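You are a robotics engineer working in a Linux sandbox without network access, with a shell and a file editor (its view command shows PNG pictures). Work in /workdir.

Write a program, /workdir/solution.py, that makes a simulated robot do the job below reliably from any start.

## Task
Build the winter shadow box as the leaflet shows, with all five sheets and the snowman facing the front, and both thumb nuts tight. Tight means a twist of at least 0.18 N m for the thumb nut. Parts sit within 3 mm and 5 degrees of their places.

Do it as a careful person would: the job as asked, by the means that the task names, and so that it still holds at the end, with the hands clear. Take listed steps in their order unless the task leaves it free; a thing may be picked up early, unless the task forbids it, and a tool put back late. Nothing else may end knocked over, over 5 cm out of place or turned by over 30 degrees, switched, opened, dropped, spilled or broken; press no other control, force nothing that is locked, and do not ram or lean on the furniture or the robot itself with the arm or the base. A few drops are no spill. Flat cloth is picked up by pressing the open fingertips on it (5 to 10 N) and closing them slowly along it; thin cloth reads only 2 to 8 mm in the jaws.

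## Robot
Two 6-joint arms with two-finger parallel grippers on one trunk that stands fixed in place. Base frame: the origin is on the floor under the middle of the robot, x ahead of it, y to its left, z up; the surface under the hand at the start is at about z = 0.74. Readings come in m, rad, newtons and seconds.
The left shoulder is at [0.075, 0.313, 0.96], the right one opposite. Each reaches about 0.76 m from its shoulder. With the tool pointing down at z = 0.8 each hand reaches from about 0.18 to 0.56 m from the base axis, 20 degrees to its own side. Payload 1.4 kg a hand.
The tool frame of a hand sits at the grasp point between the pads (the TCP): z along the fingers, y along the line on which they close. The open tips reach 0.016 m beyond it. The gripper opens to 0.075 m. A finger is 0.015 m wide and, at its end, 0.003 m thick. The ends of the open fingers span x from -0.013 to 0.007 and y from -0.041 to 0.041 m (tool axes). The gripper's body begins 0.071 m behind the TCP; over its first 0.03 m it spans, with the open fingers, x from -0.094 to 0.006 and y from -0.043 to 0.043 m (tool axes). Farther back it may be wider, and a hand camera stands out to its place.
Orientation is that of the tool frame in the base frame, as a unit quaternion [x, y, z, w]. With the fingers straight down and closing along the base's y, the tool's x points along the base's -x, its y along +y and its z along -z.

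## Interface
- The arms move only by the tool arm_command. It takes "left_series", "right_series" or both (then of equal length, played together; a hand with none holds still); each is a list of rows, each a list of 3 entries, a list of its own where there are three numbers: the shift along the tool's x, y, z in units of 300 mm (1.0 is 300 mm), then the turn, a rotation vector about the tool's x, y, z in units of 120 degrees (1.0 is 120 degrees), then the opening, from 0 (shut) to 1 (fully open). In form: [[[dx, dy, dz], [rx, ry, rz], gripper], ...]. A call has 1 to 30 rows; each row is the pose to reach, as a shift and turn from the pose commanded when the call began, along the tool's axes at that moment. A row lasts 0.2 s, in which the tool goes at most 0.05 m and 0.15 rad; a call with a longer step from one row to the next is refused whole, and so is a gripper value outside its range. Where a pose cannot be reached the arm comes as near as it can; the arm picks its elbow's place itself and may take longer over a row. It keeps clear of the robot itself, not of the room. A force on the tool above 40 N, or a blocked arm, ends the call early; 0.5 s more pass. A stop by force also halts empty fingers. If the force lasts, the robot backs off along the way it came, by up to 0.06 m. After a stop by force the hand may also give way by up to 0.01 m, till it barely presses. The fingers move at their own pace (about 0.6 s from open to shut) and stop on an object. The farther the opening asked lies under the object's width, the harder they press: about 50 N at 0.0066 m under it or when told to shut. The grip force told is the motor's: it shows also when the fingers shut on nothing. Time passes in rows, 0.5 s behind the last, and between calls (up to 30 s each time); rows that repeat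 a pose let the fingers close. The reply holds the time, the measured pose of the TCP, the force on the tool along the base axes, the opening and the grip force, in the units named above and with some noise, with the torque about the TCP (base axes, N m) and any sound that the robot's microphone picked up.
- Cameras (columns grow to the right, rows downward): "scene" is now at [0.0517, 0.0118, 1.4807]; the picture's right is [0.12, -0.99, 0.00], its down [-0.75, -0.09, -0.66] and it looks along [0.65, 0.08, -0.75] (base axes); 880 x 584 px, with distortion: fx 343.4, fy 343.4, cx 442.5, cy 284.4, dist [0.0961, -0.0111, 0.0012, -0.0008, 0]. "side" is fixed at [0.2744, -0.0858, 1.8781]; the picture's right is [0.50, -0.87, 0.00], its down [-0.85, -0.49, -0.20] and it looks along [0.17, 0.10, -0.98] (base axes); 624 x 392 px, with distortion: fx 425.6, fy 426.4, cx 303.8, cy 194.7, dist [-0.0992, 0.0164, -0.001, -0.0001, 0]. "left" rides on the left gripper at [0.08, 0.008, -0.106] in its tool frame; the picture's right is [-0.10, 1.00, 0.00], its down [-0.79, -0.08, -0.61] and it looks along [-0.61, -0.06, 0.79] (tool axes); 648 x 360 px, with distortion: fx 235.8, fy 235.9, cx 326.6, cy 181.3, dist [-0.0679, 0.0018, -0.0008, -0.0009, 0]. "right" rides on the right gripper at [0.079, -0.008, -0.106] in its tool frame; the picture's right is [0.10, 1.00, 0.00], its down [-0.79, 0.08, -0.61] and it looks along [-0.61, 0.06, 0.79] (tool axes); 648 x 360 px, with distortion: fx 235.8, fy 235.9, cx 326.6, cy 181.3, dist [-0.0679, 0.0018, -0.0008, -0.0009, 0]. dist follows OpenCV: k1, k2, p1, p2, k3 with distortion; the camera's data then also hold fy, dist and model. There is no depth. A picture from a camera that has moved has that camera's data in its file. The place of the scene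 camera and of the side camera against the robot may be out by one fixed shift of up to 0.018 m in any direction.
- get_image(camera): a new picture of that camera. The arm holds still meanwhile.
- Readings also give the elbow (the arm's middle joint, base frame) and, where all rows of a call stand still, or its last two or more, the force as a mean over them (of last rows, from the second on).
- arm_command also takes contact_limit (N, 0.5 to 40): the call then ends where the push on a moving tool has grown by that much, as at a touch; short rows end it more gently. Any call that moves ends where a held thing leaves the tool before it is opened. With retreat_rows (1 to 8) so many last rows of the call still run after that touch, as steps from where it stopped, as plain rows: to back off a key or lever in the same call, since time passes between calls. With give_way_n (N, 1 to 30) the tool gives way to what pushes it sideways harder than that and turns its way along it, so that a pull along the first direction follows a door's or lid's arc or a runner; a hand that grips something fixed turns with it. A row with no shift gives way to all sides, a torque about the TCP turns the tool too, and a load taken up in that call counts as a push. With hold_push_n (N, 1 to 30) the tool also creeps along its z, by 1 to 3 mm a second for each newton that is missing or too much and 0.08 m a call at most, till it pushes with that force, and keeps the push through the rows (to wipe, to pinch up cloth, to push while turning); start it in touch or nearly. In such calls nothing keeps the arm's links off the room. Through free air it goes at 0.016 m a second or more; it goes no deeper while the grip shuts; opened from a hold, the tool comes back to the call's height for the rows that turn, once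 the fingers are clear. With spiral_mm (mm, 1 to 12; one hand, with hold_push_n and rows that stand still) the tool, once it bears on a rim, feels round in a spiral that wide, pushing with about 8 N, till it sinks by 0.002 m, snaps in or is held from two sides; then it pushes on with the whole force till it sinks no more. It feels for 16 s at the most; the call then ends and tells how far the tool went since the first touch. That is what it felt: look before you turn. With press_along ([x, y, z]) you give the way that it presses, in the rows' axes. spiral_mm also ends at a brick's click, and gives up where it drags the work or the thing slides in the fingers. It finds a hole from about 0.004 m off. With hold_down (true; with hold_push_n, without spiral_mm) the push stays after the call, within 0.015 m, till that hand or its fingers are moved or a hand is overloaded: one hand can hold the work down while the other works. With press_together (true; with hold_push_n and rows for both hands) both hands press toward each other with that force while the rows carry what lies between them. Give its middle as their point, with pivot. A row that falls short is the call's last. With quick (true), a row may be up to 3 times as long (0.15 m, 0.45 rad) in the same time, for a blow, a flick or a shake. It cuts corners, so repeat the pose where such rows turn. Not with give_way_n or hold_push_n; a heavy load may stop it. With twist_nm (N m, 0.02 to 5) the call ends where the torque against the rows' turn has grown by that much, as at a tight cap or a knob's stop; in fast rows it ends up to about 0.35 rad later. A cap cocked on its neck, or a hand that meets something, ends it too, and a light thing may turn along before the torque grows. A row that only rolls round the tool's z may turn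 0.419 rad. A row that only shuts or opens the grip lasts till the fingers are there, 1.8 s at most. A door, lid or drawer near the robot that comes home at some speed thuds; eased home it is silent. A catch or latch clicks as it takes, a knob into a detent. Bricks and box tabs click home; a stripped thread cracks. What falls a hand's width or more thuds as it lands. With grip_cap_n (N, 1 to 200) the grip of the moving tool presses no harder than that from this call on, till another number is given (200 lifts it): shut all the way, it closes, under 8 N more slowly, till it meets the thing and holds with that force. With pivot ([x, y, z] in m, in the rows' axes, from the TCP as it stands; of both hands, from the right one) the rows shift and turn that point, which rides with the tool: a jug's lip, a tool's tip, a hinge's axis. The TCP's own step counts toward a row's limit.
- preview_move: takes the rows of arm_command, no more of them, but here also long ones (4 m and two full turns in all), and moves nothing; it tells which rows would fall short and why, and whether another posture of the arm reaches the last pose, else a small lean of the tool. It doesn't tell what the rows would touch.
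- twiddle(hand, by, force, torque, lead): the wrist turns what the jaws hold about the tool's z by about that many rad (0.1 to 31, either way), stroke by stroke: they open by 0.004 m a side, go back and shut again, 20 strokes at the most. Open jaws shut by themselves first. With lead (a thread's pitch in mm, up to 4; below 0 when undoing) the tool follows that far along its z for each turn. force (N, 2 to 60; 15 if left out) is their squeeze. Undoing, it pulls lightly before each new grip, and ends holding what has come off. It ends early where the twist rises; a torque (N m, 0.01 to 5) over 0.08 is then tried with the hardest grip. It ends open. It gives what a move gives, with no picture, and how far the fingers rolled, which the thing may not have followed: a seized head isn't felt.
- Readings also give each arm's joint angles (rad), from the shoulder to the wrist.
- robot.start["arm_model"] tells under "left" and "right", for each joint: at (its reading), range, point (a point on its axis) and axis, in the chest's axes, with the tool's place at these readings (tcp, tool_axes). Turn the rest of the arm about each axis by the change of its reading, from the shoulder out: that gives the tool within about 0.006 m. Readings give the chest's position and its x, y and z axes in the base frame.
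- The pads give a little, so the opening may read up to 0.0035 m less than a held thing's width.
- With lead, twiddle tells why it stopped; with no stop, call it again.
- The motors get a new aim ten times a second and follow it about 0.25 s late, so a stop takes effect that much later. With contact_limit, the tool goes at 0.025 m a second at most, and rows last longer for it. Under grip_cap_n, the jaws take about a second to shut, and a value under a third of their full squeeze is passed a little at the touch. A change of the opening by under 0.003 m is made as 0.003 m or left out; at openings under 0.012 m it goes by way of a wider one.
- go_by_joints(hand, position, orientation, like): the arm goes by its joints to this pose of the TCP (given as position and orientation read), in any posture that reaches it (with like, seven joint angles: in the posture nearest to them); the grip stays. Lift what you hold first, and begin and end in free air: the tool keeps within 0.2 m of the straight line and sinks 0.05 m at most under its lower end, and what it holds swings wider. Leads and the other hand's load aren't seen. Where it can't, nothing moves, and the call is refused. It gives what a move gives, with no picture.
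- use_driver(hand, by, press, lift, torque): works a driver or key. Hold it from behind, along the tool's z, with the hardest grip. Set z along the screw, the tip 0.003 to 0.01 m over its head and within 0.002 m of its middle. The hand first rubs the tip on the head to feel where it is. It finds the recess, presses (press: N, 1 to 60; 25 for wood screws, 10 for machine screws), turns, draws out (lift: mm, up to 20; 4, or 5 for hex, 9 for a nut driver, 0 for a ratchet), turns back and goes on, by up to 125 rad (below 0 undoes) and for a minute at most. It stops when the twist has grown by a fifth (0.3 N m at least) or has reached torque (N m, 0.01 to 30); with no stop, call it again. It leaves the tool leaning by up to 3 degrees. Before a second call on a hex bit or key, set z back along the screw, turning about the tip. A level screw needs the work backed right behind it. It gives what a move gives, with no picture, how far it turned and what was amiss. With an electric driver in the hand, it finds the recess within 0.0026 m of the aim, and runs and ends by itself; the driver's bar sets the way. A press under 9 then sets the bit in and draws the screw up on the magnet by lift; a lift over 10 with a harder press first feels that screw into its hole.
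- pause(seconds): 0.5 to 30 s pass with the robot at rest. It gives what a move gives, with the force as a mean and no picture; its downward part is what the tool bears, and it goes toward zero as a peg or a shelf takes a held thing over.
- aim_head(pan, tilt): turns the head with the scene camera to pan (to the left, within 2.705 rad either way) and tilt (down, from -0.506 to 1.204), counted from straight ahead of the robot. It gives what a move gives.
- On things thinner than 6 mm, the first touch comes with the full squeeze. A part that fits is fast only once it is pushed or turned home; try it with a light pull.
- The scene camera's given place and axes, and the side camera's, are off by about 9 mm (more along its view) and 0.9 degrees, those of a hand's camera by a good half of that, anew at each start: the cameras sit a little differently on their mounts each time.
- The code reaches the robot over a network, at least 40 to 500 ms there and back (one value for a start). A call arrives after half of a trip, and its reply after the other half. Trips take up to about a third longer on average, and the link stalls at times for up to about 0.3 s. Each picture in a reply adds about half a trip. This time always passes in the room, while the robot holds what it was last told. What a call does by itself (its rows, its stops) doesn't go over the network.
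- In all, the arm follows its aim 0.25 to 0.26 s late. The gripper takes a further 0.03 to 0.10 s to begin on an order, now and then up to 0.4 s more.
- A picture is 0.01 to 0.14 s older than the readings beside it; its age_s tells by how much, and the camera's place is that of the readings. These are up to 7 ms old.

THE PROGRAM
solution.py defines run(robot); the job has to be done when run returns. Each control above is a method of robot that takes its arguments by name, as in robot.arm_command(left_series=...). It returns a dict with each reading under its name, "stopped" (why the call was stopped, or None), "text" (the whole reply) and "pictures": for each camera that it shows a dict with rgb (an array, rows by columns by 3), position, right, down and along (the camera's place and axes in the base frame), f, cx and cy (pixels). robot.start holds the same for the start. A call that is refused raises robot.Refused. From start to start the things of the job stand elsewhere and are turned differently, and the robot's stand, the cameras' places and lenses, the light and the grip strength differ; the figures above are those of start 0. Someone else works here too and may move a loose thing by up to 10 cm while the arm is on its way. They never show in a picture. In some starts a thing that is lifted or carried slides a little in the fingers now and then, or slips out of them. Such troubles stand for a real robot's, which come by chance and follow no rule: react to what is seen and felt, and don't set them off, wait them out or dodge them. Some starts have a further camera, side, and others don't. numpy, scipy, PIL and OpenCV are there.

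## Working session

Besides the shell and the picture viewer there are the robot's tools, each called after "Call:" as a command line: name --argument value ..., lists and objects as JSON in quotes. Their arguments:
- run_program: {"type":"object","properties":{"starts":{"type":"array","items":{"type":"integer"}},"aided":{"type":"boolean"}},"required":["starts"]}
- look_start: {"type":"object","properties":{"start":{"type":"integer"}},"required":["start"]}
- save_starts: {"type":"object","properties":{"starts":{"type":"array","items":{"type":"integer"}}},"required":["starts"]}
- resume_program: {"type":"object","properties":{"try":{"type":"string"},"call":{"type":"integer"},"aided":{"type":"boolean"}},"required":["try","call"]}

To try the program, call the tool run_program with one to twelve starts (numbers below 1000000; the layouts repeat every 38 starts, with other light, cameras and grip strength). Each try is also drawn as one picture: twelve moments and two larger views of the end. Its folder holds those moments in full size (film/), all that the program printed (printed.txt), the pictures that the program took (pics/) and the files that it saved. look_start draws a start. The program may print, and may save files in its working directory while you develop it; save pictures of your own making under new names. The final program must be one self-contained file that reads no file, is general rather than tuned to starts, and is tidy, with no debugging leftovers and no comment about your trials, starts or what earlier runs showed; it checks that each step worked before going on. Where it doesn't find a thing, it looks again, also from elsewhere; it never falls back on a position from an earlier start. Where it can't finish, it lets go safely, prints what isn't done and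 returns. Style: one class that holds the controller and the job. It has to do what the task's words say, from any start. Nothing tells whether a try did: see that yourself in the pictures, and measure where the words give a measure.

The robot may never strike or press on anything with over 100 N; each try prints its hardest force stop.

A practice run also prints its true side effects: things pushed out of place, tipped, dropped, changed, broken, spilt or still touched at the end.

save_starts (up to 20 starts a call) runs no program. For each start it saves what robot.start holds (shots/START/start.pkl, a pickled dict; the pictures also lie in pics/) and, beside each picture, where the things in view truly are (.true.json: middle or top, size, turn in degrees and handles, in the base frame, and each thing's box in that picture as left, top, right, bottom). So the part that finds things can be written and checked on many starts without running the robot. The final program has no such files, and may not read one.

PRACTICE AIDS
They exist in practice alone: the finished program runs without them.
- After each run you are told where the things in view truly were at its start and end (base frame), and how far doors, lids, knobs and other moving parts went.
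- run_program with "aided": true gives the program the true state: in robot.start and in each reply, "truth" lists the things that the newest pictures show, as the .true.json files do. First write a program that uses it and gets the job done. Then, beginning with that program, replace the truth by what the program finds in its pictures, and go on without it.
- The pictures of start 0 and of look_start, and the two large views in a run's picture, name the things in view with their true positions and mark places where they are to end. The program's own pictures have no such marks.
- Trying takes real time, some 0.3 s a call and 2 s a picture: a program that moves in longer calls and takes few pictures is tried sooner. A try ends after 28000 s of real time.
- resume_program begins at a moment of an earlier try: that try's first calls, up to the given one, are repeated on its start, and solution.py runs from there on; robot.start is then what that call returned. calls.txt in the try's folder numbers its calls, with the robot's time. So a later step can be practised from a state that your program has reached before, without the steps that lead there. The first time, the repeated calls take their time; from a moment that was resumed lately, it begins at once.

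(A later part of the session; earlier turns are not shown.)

Call:
run_program --starts '[200,201,202,203,204,205,206,207,208,209,210,211]' --aided true

```text
start 200: the program ran to its end; ended at 486 s after 185 calls; force stops 0; side effects: none; picture: runs/046_start200/film.png
truly, at the start (base frame, m): night sky sheet middle [0.482, 0.323, 0.799], turned -90.0 degrees; village sheet middle [0.617, 0.323, 0.799], turned -90.0 degrees; fir wood sheet middle [0.437, 0.323, 0.799], turned -90.0 degrees; snowdrift sheet middle [0.572, 0.323, 0.799], turned -90.0 degrees; front arch sheet middle [0.527, 0.323, 0.799], turned -90.0 degrees; shadow box roof middle [0.584, -0.233, 0.764], turned 138.0 degrees; wooden snowman figure middle [0.413, -0.192, 0.778], turned 120.0 degrees; wooden fir figure middle [0.424, -0.332, 0.752], turned 8.0 degrees; thumb nut middle [0.48, -0.083, 0.755], turned -99.0 degrees; thumb nut middle [0.441, -0.142, 0.755], turned -155.0 degrees
truly, at the end (base frame, m): night sky sheet middle [0.472, 0.323, 0.799], turned -90.0 degrees; village sheet middle [0.611, 0.323, 0.799], turned -90.0 degrees; fir wood sheet middle [0.431, 0.323, 0.799], turned -90.0 degrees; snowdrift sheet middle [0.562, 0.323, 0.799], turned -90.0 degrees; front arch sheet middle [0.517, 0.323, 0.799], turned -90.0 degrees; shadow box roof middle [0.581, -0.233, 0.764], turned 138.0 degrees; wooden snowman figure middle [0.488, 0.132, 0.774], turned -84.0 degrees; wooden fir figure middle [0.443, -0.253, 0.779], turned 160.0 degrees; thumb nut middle [0.476, -0.083, 0.755], turned -99.0 degrees; thumb nut middle [0.438, -0.142, 0.755], turned -154.0 degrees
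Starting over: no hand can carry the snowman from where it is
Starting over: no hand can carry the snowman from where it is
Starting over: no hand can carry the snowman from where it is
Starting over: no hand can carry the snowman from where it is
Starting over: no hand can carry the snowman from where it is
build failed: giving up the step: fit figure snowman
Not done: snowman, fir, night sky, village, fir wood, snowdrift, front arch, roof, first nut, second nut
=== end call 185 clock 485.5 cpu 152

start 201: the program ran to its end; ended at 1327 s after 612 calls; force stops 0; side effects: none; picture: runs/046_start201/film.png
truly, at the start (base frame, m): night sky sheet middle [0.532, 0.223, 0.799], turned -90.0 degrees; village sheet middle [0.667, 0.223, 0.799], turned -90.0 degrees; fir wood sheet middle [0.487, 0.223, 0.799], turned -90.0 degrees; snowdrift sheet middle [0.622, 0.223, 0.799], turned -90.0 degrees; front arch sheet middle [0.577, 0.223, 0.799], turned -90.0 degrees; shadow box roof middle [0.635, -0.24, 0.764], turned -90.0 degrees; wooden snowman figure middle [0.495, -0.36, 0.778], turned 171.0 degrees; wooden fir figure middle [0.535, -0.289, 0.779], turned 96.0 degrees; thumb nut middle [0.522, -0.152, 0.755], turned 90.0 degrees; thumb nut middle [0.472, -0.228, 0.755], turned -10.0 degrees
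truly, at the end (base frame, m): night sky sheet middle [0.619, -0.012, 0.811], turned -90.0 degrees; village sheet middle [0.598, -0.011, 0.811], turned -90.0 degrees; fir wood sheet middle [0.578, -0.012, 0.811], turned -90.0 degrees; snowdrift sheet middle [0.559, -0.011, 0.811], turned -90.0 degrees; front arch sheet middle [0.538, -0.011, 0.811], turned -90.0 degrees; shadow box roof middle [0.578, -0.011, 0.877], turned -90.0 degrees; wooden snowman figure middle [0.504, 0.029, 0.79], turned -90.0 degrees; wooden fir figure middle [0.504, -0.057, 0.791], turned -160.0 degrees; thumb nut middle [0.579, 0.067, 0.877], turned 148.0 degrees; thumb nut middle [0.579, -0.09, 0.877], turned -46.0 degrees
The shadow box is built and both nuts are tight.
=== end call 612 clock 1327.0 cpu 124

start 202: the program ran to its end; ended at 1402 s after 637 calls; force stops 0; side effects: none; picture: runs/046_start202/film.png
truly, at the start (base frame, m): night sky sheet middle [0.482, 0.223, 0.799], turned -90.0 degrees; village sheet middle [0.617, 0.223, 0.799], turned -90.0 degrees; fir wood sheet middle [0.437, 0.223, 0.799], turned -90.0 degrees; snowdrift sheet middle [0.572, 0.223, 0.799], turned -90.0 degrees; front arch sheet middle [0.527, 0.223, 0.799], turned -90.0 degrees; shadow box roof middle [0.585, -0.24, 0.764], turned -90.0 degrees; wooden snowman figure middle [0.383, -0.172, 0.769], turned -12.0 degrees; wooden fir figure middle [0.348, -0.32, 0.752], turned 39.0 degrees; thumb nut middle [0.472, -0.152, 0.755], turned 90.0 degrees; thumb nut middle [0.437, -0.212, 0.755], turned 90.0 degrees
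truly, at the end (base frame, m): night sky sheet middle [0.569, -0.012, 0.811], turned -90.0 degrees; village sheet middle [0.55, -0.012, 0.811], turned -90.0 degrees; fir wood sheet middle [0.53, -0.012, 0.811], turned -90.0 degrees; snowdrift sheet middle [0.51, -0.012, 0.811], turned -90.0 degrees; front arch sheet middle [0.49, -0.011, 0.811], turned -90.0 degrees; shadow box roof middle [0.529, -0.012, 0.877], turned -90.0 degrees; wooden snowman figure middle [0.455, 0.028, 0.79], turned -90.0 degrees; wooden fir figure middle [0.455, -0.057, 0.791], turned 10.0 degrees; thumb nut middle [0.53, -0.09, 0.877], turned 131.0 degrees; thumb nut middle [0.53, 0.067, 0.877], turned 59.0 degrees
The shadow box is built and both nuts are tight.
=== end call 637 clock 1402.4 cpu 109

start 203: the program ran to its end; ended at 1631 s after 824 calls; force stops 0; side effects: none; picture: runs/046_start203/film.png
truly, at the start (base frame, m): night sky sheet middle [0.482, 0.173, 0.799], turned -90.0 degrees; village sheet middle [0.617, 0.173, 0.799], turned -90.0 degrees; fir wood sheet middle [0.437, 0.173, 0.799], turned -90.0 degrees; snowdrift sheet middle [0.572, 0.173, 0.799], turned -90.0 degrees; front arch sheet middle [0.527, 0.173, 0.799], turned -90.0 degrees; shadow box roof middle [0.585, -0.29, 0.764], turned -90.0 degrees; wooden snowman figure middle [0.412, -0.348, 0.778], turned 49.0 degrees; wooden fir figure middle [0.409, -0.421, 0.779], turned 58.0 degrees; thumb nut middle [0.472, -0.202, 0.755], turned 90.0 degrees; thumb nut middle [0.43, -0.239, 0.755], turned -82.0 degrees; shadow box frame middle [0.513, -0.062, 0.815], turned -90.0 degrees; shadow box board middle [0.527, -0.062, 0.751], turned -90.0 degrees
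truly, at the end (base frame, m): night sky sheet middle [0.556, -0.038, 0.811], turned -83.0 degrees; village sheet middle [0.536, -0.041, 0.811], turned -83.0 degrees; fir wood sheet middle [0.396, 0.094, 0.764], turned -94.0 degrees; snowdrift sheet middle [0.53, 0.196, 0.799], turned -83.0 degrees; front arch sheet middle [0.486, 0.191, 0.799], turned -83.0 degrees; shadow box roof middle [0.597, -0.261, 0.764], turned -83.0 degrees; wooden snowman figure middle [0.438, -0.013, 0.79], turned -85.0 degrees; wooden fir figure middle [0.448, -0.096, 0.791], turned 177.0 degrees; thumb nut middle [0.474, -0.188, 0.755], turned 97.0 degrees; thumb nut middle [0.437, -0.23, 0.755], turned -75.0 degrees
DBG stop stopped in row 12 (right hand): the arm was blocked; the commanded pose is now the measured one []
Starting over: the fir wood sheet sticks in its slot
Starting over: the fir wood does not go into its place
Starting over: the fir wood does not go into its place
Starting over: the fir wood does not go into its place
Starting over: the fir wood sheet sticks in its slot
Starting over: the fir wood sheet stands neither in the rails nor in its slot
build failed: giving up the step: fit sheet fir wood
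Not done: fir wood, snowdrift, front arch, roof, first nut, second nut
=== end call 824 clock 1630.9 cpu 154

start 204: the program ran to its end; ended at 624 s after 226 calls; force stops 0; side effects: none; picture: runs/046_start204/film.png
truly, at the start (base frame, m): night sky sheet middle [0.532, 0.173, 0.799], turned -90.0 degrees; village sheet middle [0.667, 0.173, 0.799], turned -90.0 degrees; fir wood sheet middle [0.487, 0.173, 0.799], turned -90.0 degrees; snowdrift sheet middle [0.622, 0.173, 0.799], turned -90.0 degrees; front arch sheet middle [0.577, 0.173, 0.799], turned -90.0 degrees; shadow box roof middle [0.644, -0.325, 0.764], turned 80.0 degrees; wooden snowman figure middle [0.455, -0.356, 0.778], turned -136.0 degrees; wooden fir figure middle [0.47, -0.189, 0.779], turned -41.0 degrees; thumb nut middle [0.533, -0.214, 0.755], turned 44.0 degrees; thumb nut middle [0.479, -0.274, 0.755], turned 44.0 degrees
truly, at the end (base frame, m): night sky sheet middle [0.528, 0.173, 0.799], turned -90.0 degrees; village sheet middle [0.667, 0.174, 0.799], turned -90.0 degrees; fir wood sheet middle [0.491, 0.173, 0.799], turned -90.0 degrees; snowdrift sheet middle [0.618, 0.174, 0.799], turned -90.0 degrees; front arch sheet middle [0.573, 0.173, 0.799], turned -90.0 degrees; shadow box roof middle [0.648, -0.324, 0.764], turned 80.0 degrees; wooden snowman figure middle [0.509, -0.023, 0.79], turned -89.0 degrees; wooden fir figure middle [0.516, -0.143, 0.773], turned 22.0 degrees; thumb nut middle [0.536, -0.213, 0.755], turned 45.0 degrees; thumb nut middle [0.483, -0.274, 0.755], turned 44.0 degrees
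Starting over: no hand can carry the fir from where it is
Starting over: no hand can carry the fir from where it is
Starting over: no hand can carry the fir from where it is
Starting over: no hand can carry the fir from where it is
Starting over: no hand can carry the fir from where it is
build failed: giving up the step: fit figure fir
Not done: fir, night sky, village, fir wood, snowdrift, front arch, roof, first nut, second nut
=== end call 226 clock 623.8 cpu 308

start 205: the program ran to its end; ended at 1387 s after 614 calls; force stops 0; side effects: none; picture: runs/046_start205/film.png
truly, at the start (base frame, m): night sky sheet middle [0.532, 0.173, 0.799], turned -90.0 degrees; village sheet middle [0.667, 0.173, 0.799], turned -90.0 degrees; fir wood sheet middle [0.487, 0.173, 0.799], turned -90.0 degrees; snowdrift sheet middle [0.622, 0.173, 0.799], turned -90.0 degrees; front arch sheet middle [0.577, 0.173, 0.799], turned -90.0 degrees; shadow box roof middle [0.656, -0.375, 0.764], turned 69.0 degrees; wooden snowman figure middle [0.392, -0.251, 0.752], turned 88.0 degrees; wooden fir figure middle [0.457, -0.187, 0.779], turned 171.0 degrees; thumb nut middle [0.522, -0.202, 0.755], turned 90.0 degrees; thumb nut middle [0.507, -0.269, 0.755], turned -159.0 degrees
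truly, at the end (base frame, m): night sky sheet middle [0.626, -0.059, 0.811], turned -90.0 degrees; village sheet middle [0.606, -0.059, 0.811], turned -90.0 degrees; fir wood sheet middle [0.586, -0.059, 0.811], turned -90.0 degrees; snowdrift sheet middle [0.566, -0.059, 0.811], turned -90.0 degrees; front arch sheet middle [0.546, -0.059, 0.811], turned -90.0 degrees; shadow box roof middle [0.586, -0.059, 0.877], turned 90.0 degrees; wooden snowman figure middle [0.511, -0.02, 0.79], turned -89.0 degrees; wooden fir figure middle [0.511, -0.105, 0.791], turned -96.0 degrees; thumb nut middle [0.586, 0.019, 0.877], turned -76.0 degrees; thumb nut middle [0.586, -0.138, 0.877], turned -178.0 degrees
The shadow box is built and both nuts are tight.
=== end call 614 clock 1387.1 cpu 103

start 206: the program ran to its end; ended at 1369 s after 636 calls; force stops 0; side effects: none; picture: runs/046_start206/film.png
truly, at the start (base frame, m): night sky sheet middle [0.532, 0.223, 0.799], turned -90.0 degrees; village sheet middle [0.667, 0.223, 0.799], turned -90.0 degrees; fir wood sheet middle [0.487, 0.223, 0.799], turned -90.0 degrees; snowdrift sheet middle [0.622, 0.223, 0.799], turned -90.0 degrees; front arch sheet middle [0.577, 0.223, 0.799], turned -90.0 degrees; shadow box roof middle [0.635, -0.24, 0.764], turned -90.0 degrees; wooden snowman figure middle [0.396, -0.341, 0.752], turned -94.0 degrees; wooden fir figure middle [0.501, -0.277, 0.779], turned 57.0 degrees; thumb nut middle [0.54, -0.132, 0.755], turned 81.0 degrees; thumb nut middle [0.487, -0.212, 0.755], turned 90.0 degrees
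truly, at the end (base frame, m): night sky sheet middle [0.621, -0.017, 0.811], turned -90.0 degrees; village sheet middle [0.601, -0.017, 0.811], turned -90.0 degrees; fir wood sheet middle [0.581, -0.016, 0.811], turned -90.0 degrees; snowdrift sheet middle [0.561, -0.016, 0.811], turned -90.0 degrees; front arch sheet middle [0.541, -0.016, 0.811], turned -90.0 degrees; shadow box roof middle [0.581, -0.016, 0.877], turned -90.0 degrees; wooden snowman figure middle [0.507, 0.024, 0.79], turned -90.0 degrees; wooden fir figure middle [0.507, -0.061, 0.791], turned 138.0 degrees; thumb nut middle [0.582, 0.062, 0.877], turned 52.0 degrees; thumb nut middle [0.581, -0.095, 0.877], turned 70.0 degrees
The shadow box is built and both nuts are tight.
=== end call 636 clock 1369.0 cpu 121

start 207: the program ran to its end; ended at 1419 s after 718 calls; force stops 0; side effects: none; picture: runs/046_start207/film.png
truly, at the start (base frame, m): night sky sheet middle [0.482, 0.173, 0.799], turned -90.0 degrees; village sheet middle [0.617, 0.173, 0.799], turned -90.0 degrees; fir wood sheet middle [0.437, 0.173, 0.799], turned -90.0 degrees; snowdrift sheet middle [0.572, 0.173, 0.799], turned -90.0 degrees; front arch sheet middle [0.527, 0.173, 0.799], turned -90.0 degrees; shadow box roof middle [0.585, -0.29, 0.764], turned -90.0 degrees; wooden snowman figure middle [0.34, -0.33, 0.752], turned 114.0 degrees; wooden fir figure middle [0.419, -0.202, 0.779], turned -86.0 degrees; thumb nut middle [0.472, -0.202, 0.755], turned 90.0 degrees; thumb nut middle [0.437, -0.262, 0.755], turned 90.0 degrees
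truly, at the end (base frame, m): night sky sheet middle [0.576, -0.065, 0.811], turned -90.0 degrees; village sheet middle [0.557, -0.066, 0.811], turned -90.0 degrees; fir wood sheet middle [0.537, -0.065, 0.811], turned -90.0 degrees; snowdrift sheet middle [0.517, -0.065, 0.811], turned -90.0 degrees; front arch sheet middle [0.497, -0.065, 0.811], turned -90.0 degrees; shadow box roof middle [0.537, -0.064, 0.877], turned -90.0 degrees; wooden snowman figure middle [0.463, -0.025, 0.79], turned -91.0 degrees; wooden fir figure middle [0.462, -0.11, 0.791], turned 21.0 degrees; thumb nut middle [0.537, 0.013, 0.877], turned -97.0 degrees; thumb nut middle [0.537, -0.144, 0.877], turned 61.0 degrees
The shadow box is built and both nuts are tight.
=== end call 718 clock 1419.4 cpu 109

start 208: the program ran to its end; ended at 1213 s after 562 calls; force stops 0; side effects: none; picture: runs/046_start208/film.png
truly, at the start (base frame, m): night sky sheet middle [0.532, 0.273, 0.799], turned -90.0 degrees; village sheet middle [0.667, 0.273, 0.799], turned -90.0 degrees; fir wood sheet middle [0.487, 0.273, 0.799], turned -90.0 degrees; snowdrift sheet middle [0.622, 0.273, 0.799], turned -90.0 degrees; front arch sheet middle [0.577, 0.273, 0.799], turned -90.0 degrees; shadow box roof middle [0.635, -0.19, 0.764], turned -90.0 degrees; wooden snowman figure middle [0.399, -0.294, 0.752], turned -81.0 degrees; wooden fir figure middle [0.47, -0.086, 0.779], turned 1.0 degrees; thumb nut middle [0.522, -0.102, 0.755], turned 90.0 degrees; thumb nut middle [0.503, -0.147, 0.755], turned -139.0 degrees
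truly, at the end (base frame, m): night sky sheet middle [0.622, 0.038, 0.811], turned -90.0 degrees; village sheet middle [0.602, 0.038, 0.811], turned -90.0 degrees; fir wood sheet middle [0.582, 0.038, 0.811], turned -90.0 degrees; snowdrift sheet middle [0.562, 0.038, 0.811], turned -90.0 degrees; front arch sheet middle [0.542, 0.038, 0.811], turned -90.0 degrees; shadow box roof middle [0.582, 0.039, 0.877], turned -90.0 degrees; wooden snowman figure middle [0.509, 0.079, 0.79], turned -90.0 degrees; wooden fir figure middle [0.508, -0.007, 0.791], turned 22.0 degrees; thumb nut middle [0.575, 0.124, 0.881], turned -127.0 degrees; thumb nut middle [0.505, -0.146, 0.755], turned -139.0 degrees
Starting over: the first nut is nowhere to be seen
Starting over: the first nut cannot be made out
Starting over: the first nut is nowhere to be seen
Starting over: the first nut is nowhere to be seen
Starting over: the first nut cannot be made out
Starting over: the first nut is nowhere to be seen
build failed: giving up the step: fit nut first nut
Not done: first nut, second nut
=== end call 562 clock 1213.3 cpu 141

start 209: the program ran to its end; ended at 1444 s after 611 calls; force stops 0; side effects: none; picture: runs/046_start209/film.png
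truly, at the start (base frame, m): night sky sheet middle [0.482, 0.273, 0.799], turned -90.0 degrees; village sheet middle [0.617, 0.273, 0.799], turned -90.0 degrees; fir wood sheet middle [0.437, 0.273, 0.799], turned -90.0 degrees; snowdrift sheet middle [0.572, 0.273, 0.799], turned -90.0 degrees; front arch sheet middle [0.527, 0.273, 0.799], turned -90.0 degrees; shadow box roof middle [0.585, -0.19, 0.764], turned -90.0 degrees; wooden snowman figure middle [0.54, -0.314, 0.778], turned 72.0 degrees; wooden fir figure middle [0.47, -0.259, 0.779], turned -111.0 degrees; thumb nut middle [0.472, -0.102, 0.755], turned 90.0 degrees; thumb nut middle [0.437, -0.162, 0.755], turned 90.0 degrees
truly, at the end (base frame, m): night sky sheet middle [0.57, 0.036, 0.811], turned -90.0 degrees; village sheet middle [0.55, 0.036, 0.811], turned -90.0 degrees; fir wood sheet middle [0.53, 0.036, 0.811], turned -90.0 degrees; snowdrift sheet middle [0.51, 0.036, 0.811], turned -90.0 degrees; front arch sheet middle [0.49, 0.036, 0.811], turned -90.0 degrees; shadow box roof middle [0.529, 0.035, 0.877], turned -90.0 degrees; wooden snowman figure middle [0.455, 0.076, 0.79], turned -91.0 degrees; wooden fir figure middle [0.455, -0.009, 0.791], turned -24.0 degrees; thumb nut middle [0.529, -0.042, 0.877], turned 153.0 degrees; thumb nut middle [0.53, 0.115, 0.877], turned 85.0 degrees
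The shadow box is built and both nuts are tight.
=== end call 611 clock 1443.8 cpu 106

start 210: the program ran to its end; ended at 1551 s after 611 calls; force stops 0; side effects: none; picture: runs/046_start210/film.png
truly, at the start (base frame, m): night sky sheet middle [0.482, 0.223, 0.799], turned -90.0 degrees; village sheet middle [0.617, 0.223, 0.799], turned -90.0 degrees; fir wood sheet middle [0.437, 0.223, 0.799], turned -90.0 degrees; snowdrift sheet middle [0.572, 0.223, 0.799], turned -90.0 degrees; front arch sheet middle [0.527, 0.223, 0.799], turned -90.0 degrees; shadow box roof middle [0.585, -0.24, 0.764], turned -90.0 degrees; wooden snowman figure middle [0.342, -0.282, 0.752], turned 83.0 degrees; wooden fir figure middle [0.436, -0.387, 0.77], turned 21.0 degrees; thumb nut middle [0.487, -0.197, 0.755], turned -64.0 degrees; thumb nut middle [0.452, -0.256, 0.755], turned 13.0 degrees
truly, at the end (base frame, m): night sky sheet middle [0.567, -0.012, 0.811], turned -90.0 degrees; village sheet middle [0.547, -0.012, 0.811], turned -90.0 degrees; fir wood sheet middle [0.528, -0.012, 0.811], turned -90.0 degrees; snowdrift sheet middle [0.508, -0.012, 0.811], turned -90.0 degrees; front arch sheet middle [0.487, -0.012, 0.811], turned -90.0 degrees; shadow box roof middle [0.527, -0.012, 0.877], turned -90.0 degrees; wooden snowman figure middle [0.453, 0.029, 0.79], turned -89.0 degrees; wooden fir figure middle [0.453, -0.057, 0.791], turned 170.0 degrees; thumb nut middle [0.528, 0.067, 0.877], turned -56.0 degrees; thumb nut middle [0.527, -0.09, 0.877], turned 4.0 degrees
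The shadow box is built and both nuts are tight.
=== end call 611 clock 1550.4 cpu 98

start 211: the program ran to its end; ended at 1578 s after 641 calls; force stops 0; side effects: none; picture: runs/046_start211/film.png
truly, at the start (base frame, m): night sky sheet middle [0.482, 0.173, 0.799], turned -90.0 degrees; village sheet middle [0.617, 0.173, 0.799], turned -90.0 degrees; fir wood sheet middle [0.437, 0.173, 0.799], turned -90.0 degrees; snowdrift sheet middle [0.572, 0.173, 0.799], turned -90.0 degrees; front arch sheet middle [0.527, 0.173, 0.799], turned -90.0 degrees; shadow box roof middle [0.585, -0.29, 0.764], turned -90.0 degrees; wooden snowman figure middle [0.598, -0.437, 0.769], turned -22.0 degrees; wooden fir figure middle [0.407, -0.317, 0.779], turned 26.0 degrees; thumb nut middle [0.472, -0.202, 0.755], turned 90.0 degrees; thumb nut middle [0.424, -0.232, 0.755], turned -132.0 degrees
truly, at the end (base frame, m): night sky sheet middle [0.568, -0.065, 0.811], turned -91.0 degrees; village sheet middle [0.549, -0.065, 0.811], turned -91.0 degrees; fir wood sheet middle [0.528, -0.065, 0.811], turned -91.0 degrees; snowdrift sheet middle [0.508, -0.064, 0.811], turned -91.0 degrees; front arch sheet middle [0.488, -0.064, 0.811], turned -91.0 degrees; shadow box roof middle [0.529, -0.063, 0.877], turned -91.0 degrees; wooden snowman figure middle [0.454, -0.024, 0.79], turned -90.0 degrees; wooden fir figure middle [0.453, -0.109, 0.791], turned 110.0 degrees; thumb nut middle [0.528, -0.143, 0.877], turned 133.0 degrees; thumb nut middle [0.529, 0.014, 0.877], turned -156.0 degrees
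The shadow box is built and both nuts are tight.
=== end call 641 clock 1578.2 cpu 98
```

```bash
cd /workdir; ./lg 046_start200 | awk '/=== pulled/{p=1} p' | grep -v "^\[[0-9]* p[0-9]*\] sight\|^approach\|^haul" | head -32 | cut -c1-190; echo ======; ./lg 046_start204 | awk '/=== snowman/{p=1} p' | grep -v "^\[[0-9]* p[0-9]*\] sight\|^approach\|^haul" | head -24 | cut -c1-190
```

```text
=== pulled call 96 clock 201.4 cpu 32
refit snowman 0.75 134 [0.3 1.4 0.6] TRUE [ 0.4 -0.  -1. ] yaw 31 vs -7.8 tilt 0 vs 0
face 0.05 -247
refit snowman 0.85 129 [-0.1  0.7 -2.6] TRUE [ 0.4 -0.8  2.1] yaw 31 vs -7.8 tilt 0 vs 0
face 0.05 -22
refit snowman 0.83 130 [-0.5  0.3 -0.4] TRUE [ 1.4  0.7 -0.1] yaw 31 vs -7.8 tilt 0 vs 0
face 0.18 39
face turn TRUE [ 1.5  0.4 -0.5] yaw 31 vs 31.4 tilt 0 vs 0
sits snowman [ -42.5 -320.3  -12. ] TRUE [ 1.5  0.4 -0.5] yaw 31 vs 31.4 tilt 0 vs 0
plan snowman 0.77 left 0.044 [-54.  40.  21.] yaw -105 pitch 25 yaw 44 pitch 25
[111 p31] refit snowman 0.88 154 [ 0.1 -1.5  0.3] TRUE [ 1.5  1.9 -0.8] yaw 31 vs 31.4 tilt 0 vs 0
[113 p32] refit snowman 0.86 152 [ 0.2 -0.   0.3] TRUE [ 1.5  2.3 -0.8] yaw 31 vs 31.4 tilt 0 vs 0
at grasp [ 0.9 -0.4  0.1  0.8  1.6 -3.9]
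gripped 0.0242 [-0.9  0.9  0.1 -2.5 -3.2 -1.7]
[116 p33] held snowman resting 0.63 111 [ 3.3 -0.  -0.2  2.1 70.  -0.2] TRUE [2.6 5.  1.7] yaw 31 vs 31.3 tilt 0 vs 4
held snowman  0.72 107 [ -0.2  -0.1   0.6  -5.4 -52.7  -0.4] TRUE [-1.9 -3.3  1.1] yaw -180 vs 179.8 tilt 4 vs 3
hover [ 0.3 -0.5  9.8 -6.2 -1.3 -3.5]
lowered [  2.6  -1.1   3.2  -4.9 -10.5  -1.7]
[123 p35] held snowman  0.72 105 [ -0.2  -0.1   0.3  -8.4 -17.6  -0.3] TRUE [-1.6 -2.5  2.6] yaw -180 vs 179.8 tilt 2 vs 1
lowered [  1.3  -1.    3.5 -10.  -11.   -7.9]
refit snowman 0.68 158 [ 9.  -1.3 11.6] TRUE [-1.  -0.1  0.6] yaw -174 vs 63.9 tilt 99 vs 96
sits snowman [ 8.6 -0.3 14.8] TRUE [-1.6 -0.1  1.2] yaw -174 vs 63.9 tilt 99 vs 96
sits snowman [ 8.6 -0.3 14.8] TRUE [-1.6 -0.1  1.2] yaw -174 vs 63.9 tilt 99 vs 96
refit snowman 0.72 137 [0.2 1.7 0. ] TRUE [-1.9 -1.5  1.5] yaw -174 vs 60.2 tilt 99 vs 96
sits snowman [ 8.9  1.5 14.8] TRUE [-1.9 -1.5  1.5] yaw -174 vs 60.2 tilt 99 vs 96
sits snowman [ 8.9  1.5 14.8] TRUE [-1.9 -1.5  1.5] yaw -174 vs 60.2 tilt 99 vs 96
refit snowman 0.8 142 [ 0.  -1.5  0.5] TRUE [-1.9 -0.1  1.7] yaw -174 vs 55.6 tilt 99 vs 98
sits snowman [ 9.3 -0.2 14.8] TRUE [-2.2  0.1  2.1] yaw -174 vs 55.6 tilt 99 vs 98
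sits snowman [ 9.3 -0.2 14.8] TRUE [-2.2  0.1  2.1] yaw -174 vs 55.6 tilt 99 vs 98
refit snowman 0.85 139 [-0.8  0.5  1. ] TRUE [-1.4 -0.   1.5] yaw -174 vs 52.7 tilt 99 vs 98
sits snowman [ 9.   0.  14.8] TRUE [-2.   0.3  2.5] yaw -174 vs 52.7 tilt 99 vs 98
Starting over: no hand can carry the snowman from where it is
======
=== snowman call 133 clock 273.7 cpu 39
refit fir 0.8 103 [ 1.2  0.7 -1. ] TRUE [-0.  -0.9  1. ] yaw -130 vs 8.3 tilt 0 vs 0
sits fir [-35.1 -81.8 -12. ] TRUE [ 0.4 -0.7  0. ] yaw -130 vs 8.3 tilt 0 vs 0
plan fir 0.44 left 0.046 [-54. -45.  21.] yaw -75 pitch 35 yaw -63 pitch 35
[141 p37] refit fir 0.8 127 [-1.3 -5.1  0.7] TRUE [ 1.6  4.4 -0.7] yaw -130 vs 8.3 tilt 0 vs 0
[143 p38] refit fir 0.83 132 [-0.   0.   1.1] TRUE [ 1.5  5.4 -1.1] yaw -130 vs 8.3 tilt 0 vs 0
at grasp [-0.7  1.8 -1.2 -2.9  1.5 -3.9]
gripped 0.0274 [-2.7  2.  -0.9 -3.5 -6.  -2.5]
[146 p39] held fir resting 0.67 110 [ 0.7 -0.  -0.  -9.5 63.8  0.6] TRUE [0.8 7.6 0.5] yaw -130 vs 8.3 tilt 0 vs 4
held fir  0.63 109 [ 0.1  0.1 -0.  -4.6  9.5 -0. ] TRUE [-3.   7.   0.8] yaw -119 vs 20.2 tilt 4 vs 1
hover [-0.2  0.3 11.1  3.8  6.9 -0.1]
lowered [0.  0.6 2.6 1.  2.3 1.2]
[154 p41] held fir  0.64 107 [ -0.   -0.1   0.4   0.9 -25.3   0. ] TRUE [-3.2  6.3  3.6] yaw -120 vs 20.0 tilt 3 vs 1
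lowered [ 0.8 -3.3  3.9 -4.3  0.7 -3.2]
refit fir 0.78 122 [ 1.5 -5.9 12.2] TRUE [-3.8  1.6  2.5] yaw -69 vs 10.1 tilt 101 vs 102
sits fir [ 2.2 -8.7 18.2] TRUE [-2.2  1.4  1. ] yaw -69 vs 10.1 tilt 101 vs 102
sits fir [ 2.2 -8.7 18.2] TRUE [-2.2  1.4  1. ] yaw -69 vs 10.1 tilt 101 vs 102
refit fir 0.82 131 [-0.4  0.2  0.2] TRUE [-2.   0.9  1.7] yaw -69 vs 10.4 tilt 101 vs 104
sits fir [ 1.9 -8.5 18.2] TRUE [-2.2  0.9  2. ] yaw -69 vs 10.4 tilt 101 vs 104
sits fir [ 1.9 -8.5 18.2] TRUE [-2.2  0.9  2. ] yaw -69 vs 10.4 tilt 101 vs 104
refit fir 0.87 127 [ 0.7 -0.8 -1. ] TRUE [-2.8  1.8  2.6] yaw -69 vs 10.3 tilt 101 vs 103
sits fir [ 1.9 -9.  18.2] TRUE [-2.1  1.6  1.6] yaw -69 vs 10.3 tilt 101 vs 103
sits fir [ 1.9 -9.  18.2] TRUE [-2.1  1.6  1.6] yaw -69 vs 10.3 tilt 101 vs 103
refit fir 0.74 158 [ 0.3  1.6 -0.7] TRUE [-2.3  0.   2.2] yaw -69 vs 10.3 tilt 101 vs 103
```

```bash
cd /workdir && ./lg 046_start203 | awk '/=== village/{p=1} p' | grep -v "^approach\|^haul" | head -34 | cut -c1-170; ./lg 046_start203 | grep -B6 "was blocked" | cut -c1-200; echo ======; ./lg 046_start208 | awk '/=== roof/{p=1} p' | grep -v "^approach\|^haul" | head -50 | cut -c1-170
```

```text
=== village call 220 clock 459.5 cpu 71
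sits fir wood [-96. 235. -12.] TRUE [3. 1. 0.] yaw -180 vs 0.0 tilt 0 vs 0
plan fir wood 0.5 right 0.022 [20.  0. 21.] yaw 89 pitch 25 yaw 90 pitch 25
[224 p58] refit fir wood 1.0 65 [ 0.2  0.9 -0.5] TRUE [2.7 0.1 0.5] yaw -180 vs 0.1 tilt 0 vs 0
[226 p59] refit fir wood 0.89 66 [-0.3  0.7 -0.7] TRUE [ 2.9 -0.   0.7] yaw -180 vs 0.0 tilt 0 vs 0
at grasp [ 0.8  0.1 -0.6 -0.4  3.5  5.9]
gripped 0.0031 [ 0.4 -0.1 -0.2  0.9  1.7  5.2]
[232 p60] sight right 0.0 0.92 168 [-0.3  1.1 -0.4  6.2  3.7  6. ]
[233 p61] sight scene 0.07 0.86 504 [ -0.2  -5.6  21.2 -11.7 -16.5   7.5]
held fir wood  0.81 127 [  1.3   0.   -3.7  -3.6 -72.2  -5.1] TRUE [-0.3 -3.1  5.3] yaw -180 vs -0.4 tilt 0 vs 4
hover [  0.8   0.8 107.7   2.8  -1.6  -2.4]
lowered [ 0.4  0.2 90.9  6.7 -9.4 -1.4]
lowered [  4.6  24.   57.1  81.  -56.7   7.4]
lowered [  4.5  25.7  56.4 101.5 -44.7   1.4]
stop stopped in row 12 (right hand): the arm was blocked; the commanded pose is now the measured one []
lowered [  4.5  32.8  66.8 132.  -50.6   5.8]
Starting over: the fir wood sheet sticks in its slot
[247 p62] sight right 0.0 0.0 0 [0. 0. 0. 0. 0. 0.]
[248 p63] sight scene 0.07 0.71 161 [ -1.1  -5.6  19.7 -16.9  23.    6.8]
held fir wood  0.77 44 [ 0.2 -0.4 -0.2 -0.5 99.5  1.1] TRUE [  0.8 -13.1  12.5] yaw -180 vs 0.0 tilt 26 vs 6
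hover [ 0.6 -0.2 14.2 -1.9 -0.5  1. ]
lowered [-0.3 -0.   7.5  1.9 -1.3 -0.4]
sits fir wood [-96.2 235.7  -4. ] TRUE [  2.  -18.5  36. ] yaw -180 vs 0.0 tilt 26 vs 0
plan fir wood 0.65 left 0.022 [20.  0. 21.] yaw -90 pitch 25 yaw -90 pitch 25
[262 p64] refit fir wood 0.68 69 [0.6 1.  0.9] TRUE [  0.  -31.5  -8.9] yaw -180 vs -0.0 tilt 0 vs 1
[264 p65] refit fir wood 0.77 84 [1.6 2.5 4.3] TRUE [ -1.7 -37.9 -16.3] yaw -180 vs -0.0 tilt 0 vs 1
at grasp [ 0.4 -0.   2.1  7.1 -0.9  7.9]
gripped 0.0028 [ 0.2  0.6  2.3  4.  -0.4  8.9]
[271 p66] sight left 0.0 0.96 180 [ 0.5 -0.8 -0.6 -2.7  2.2 -5.6]
[272 p67] sight scene 0.07 0.86 552 [ -0.1  -5.3  21.7 -13.8 -11.4   8. ]
held fir wood  0.65 110 [ 1.3  0.5 -1.6 -4.6 86.5 -6.7] TRUE [ -1.1 -34.5  -9. ] yaw -180 vs -0.7 tilt 0 vs 5
hover [ -2.6  -2.1 109.1  -8.6   5.4  -6.3]
lowered [ -2.3  -0.6 101.9 -17.6 -11.2  -2.6]
[282 p68] sight left 0.0 0.95 183 [ 1.  -0.6 -0.2 -5.7 -1.8 -4.9]
[233 p61] sight scene 0.07 0.86 504 [ -0.2  -5.6  21.2 -11.7 -16.5   7.5]
held fir wood  0.81 127 [  1.3   0.   -3.7  -3.6 -72.2  -5.1] TRUE [-0.3 -3.1  5.3] yaw -180 vs -0.4 tilt 0 vs 4
hover [  0.8   0.8 107.7   2.8  -1.6  -2.4]
lowered [ 0.4  0.2 90.9  6.7 -9.4 -1.4]
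lowered [  4.6  24.   57.1  81.  -56.7   7.4]
lowered [  4.5  25.7  56.4 101.5 -44.7   1.4]
stop stopped in row 12 (right hand): the arm was blocked; the commanded pose is now the measured one []
======
=== roof call 320 clock 664.4 cpu 72
[323 p75] sight right 0.0 0.9 135 [-0.  -0.1 -0.7 -4.5  6.5  0.2]
refit first nut 0.9 61 [ 0.8  1.2 -1.3] TRUE [ 0.1 -0.9  0.7] yaw 1 vs -0.1 tilt 0 vs 0
plan first nut 1.0 left 0.044 [ 20.   78.3 131. ] yaw -165 pitch 0 yaw -25 pitch -0
[328 p76] refit first nut 0.95 60 [-1.4 -0.2 -0.5] TRUE [ 2.2 -0.3  0. ] yaw 1 vs -0.1 tilt 0 vs 0
[330 p77] refit first nut 0.93 60 [-0.5 -0.  -0.6] TRUE [ 2.4 -0.3  0.1] yaw 1 vs -0.1 tilt 0 vs 0
at grasp [ 0.3  0.8 -0.5 -2.2 -0.9  0.5]
gripped 0.0238 [ 0.2  0.7 -0.3 -1.6 -0.3 -0.2]
[335 p78] held first nut resting 0.97 33 [-0.3 -0.1 -0.  -1.4 10.6 -0.1] TRUE [ 1.9  0.1 -0.7] yaw 1 vs -0.2 tilt 0 vs 0
[339 p79] sight left 0.0 0.76 368 [ 0.8  0.3 -0.3 -2.8 -6.6  4.5]
held first nut  0.85 33 [ 0.2  0.  -0.5 -2.4 27.2 -0.1] TRUE [-1.2 -0.4  0.6] yaw 141 vs 140.3 tilt 1 vs 1
hover [ 1.4 -1.   6.1  6.7 -0.4  4.2]
lowered [ 1.7 -0.8 -1.3  1.3 -5.4  1.9]
[342 p80] sight left 0.0 0.85 291 [-0.6 -0.4 -1.  -1.9 -1.7  2.2]
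held first nut resting 0.94 33 [ 1.2  0.5 -0.   0.8 23.1 -0.3] TRUE [-1.  -0.4 -0.5] yaw 141 vs 140.0 tilt 0 vs 2
seen height 1.0
[345 p81] sight left 0.0 0.7 550 [-0.7  0.1  0.2  0.6  2.5 -3.3]
held first nut  0.91 32 [-0.  -0.3 -1.9 -1.7  1.6 -0.2] TRUE [-1.  -0.2  0.9] yaw 141 vs 140.3 tilt 2 vs 0
hover [ 0.1 -0.3 14.4  4.7  6.5  1.4]
lowered [ 1.  -0.6  7.1  0.3 -2.3  1. ]
[349 p82] sight left 0.0 0.72 362 [ 0.   0.5 -1.7 -1.9  2.2  4.1]
seen height 9.0
[352 p83] sight left 0.0 0.71 561 [-0.7 -0.6  0.3  0.8  2.1 -3.9]
held first nut  0.91 33 [ 0.1 -0.1 -0.1 -2.9 -1.4 -0.3] TRUE [-0.4  0.3  0.7] yaw 141 vs 140.2 tilt 2 vs 1
hover [ 0.1  0.1 15.5  1.8 -4.1 -0.9]
lowered [ 1.5 -0.2  7.3 -1.2 -4.8 -0.3]
[358 p84] sight left 0.0 0.73 499 [ 0.8  1.3 -1.3  3.4  0.6 -2.4]
seen height 8.2
[364 p85] sight left 0.0 0.82 373 [-0.1  0.6 -0.5 -0.2 -0.8  5.4]
on stud 0.2 65 [0.  0.  4.9] TRUE [-6.   8.7 -1.4] yaw 141 vs -0.0 tilt 48 vs 0
[367 p86] sight left 0.0 0.81 305 [-0.3  0.4  0.2 -1.7  0.7  5.7]
on stud 0.25 65 [ 0.  -0.1  1.1] TRUE [-6.   8.8  2.4] yaw 141 vs 0.0 tilt 48 vs 0
[368 p87] sight scene 0.07 0.89 518 [-6.4  1.1 -1.4  8.6 -0.8  4.4]
find first nut scene []
[371 p88] sight scene 0.07 0.9 661 [-6.   0.9 -1.1  8.   0.1  3.6]
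find first nut scene [(0.96, 0.63, 0.49, False), (0.84, 0.7, 1.0, False)]
[373 p89] sight right 0.0 0.91 245 [-0.6  0.3 -0.4  2.2 -0.1  0.1]
find first nut right [(0.8, 0.6, 0.8, False), (0.67, 0.48, 1.0, False)]
[376 p90] sight right 0.0 0.8 116 [-0.6 -0.5 -0.9 -2.8  3.3  2. ]
find first nut right []
[379 p91] sight right 0.0 0.8 409 [-0.1 -1.   0.4 -0.3 -1.   0.5]
find first nut right []
[382 p92] sight left 0.0 0.79 336 [ 0.6 -0.3 -0.5 -1.5 -5.2  2.4]
find first nut left [(0.42, 0.5, 0.39, False), (0.52, 0.0, 0.0, False)]
[385 p93] sight left 0.0 0.84 361 [ 0.4 -1.3  0.5 -5.4 -3.1  2.6]
find first nut left []
Starting over: the first nut is nowhere to be seen
[388 p94] sight scene 0.07 0.91 663 [-5.9  1.3 -1.8  7.1 -0.7  2.8]
find first nut scene [(0.93, 0.67, 0.48, False), (0.82, 0.72, 1.0, False)]
[391 p95] sight left 0.0 0.78 459 [ 0.7 -0.6 -0.2 -3.2 -4.6  1.2]
```

```bash
cd /workdir && cat > t74.py <<'E'
from lib import *
import sys
# run, [(k, name, halfsize)], crops with the model's outline as noted after the picture (next state)
run=sys.argv[1]; ims=[]
for k,name,h in eval(sys.argv[2]):
    b,v=from_pic(run,k); b.sight_box(v)
    T=b.where(name); part=PARTS[name]
    u=project(v,apply(T,[(0,0,part.waist/2)]))[0]
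    s=440//(2*h)+1
    im=draw(v,moved(T,part.outline(apply(inv(T),v.pose[:3,3])))[:,:3],s)
    c=(u*s).astype(int); im=np.pad(im,((h*s*2,)*2,(h*s*2,)*2,(0,0)))[c[1]+h*s:c[1]+3*h*s,c[0]+h*s:c[0]+3*h*s]
    ims.append(cv2.resize(im,(440,440),interpolation=cv2.INTER_AREA))
while len(ims)%3: ims.append(ims[0]*0)
save('a',np.vstack([np.hstack(ims[i:i+3]) for i in range(0,len(ims),3)]))
E
python3 t74.py 046_start203 "[(59,'fir wood',170),(60,'fir wood',170),(61,'fir wood',50),(62,'fir wood',170),(63,'fir wood',50),(64,'fir wood',170)]" >/dev/null
```

```text
(no output)
```

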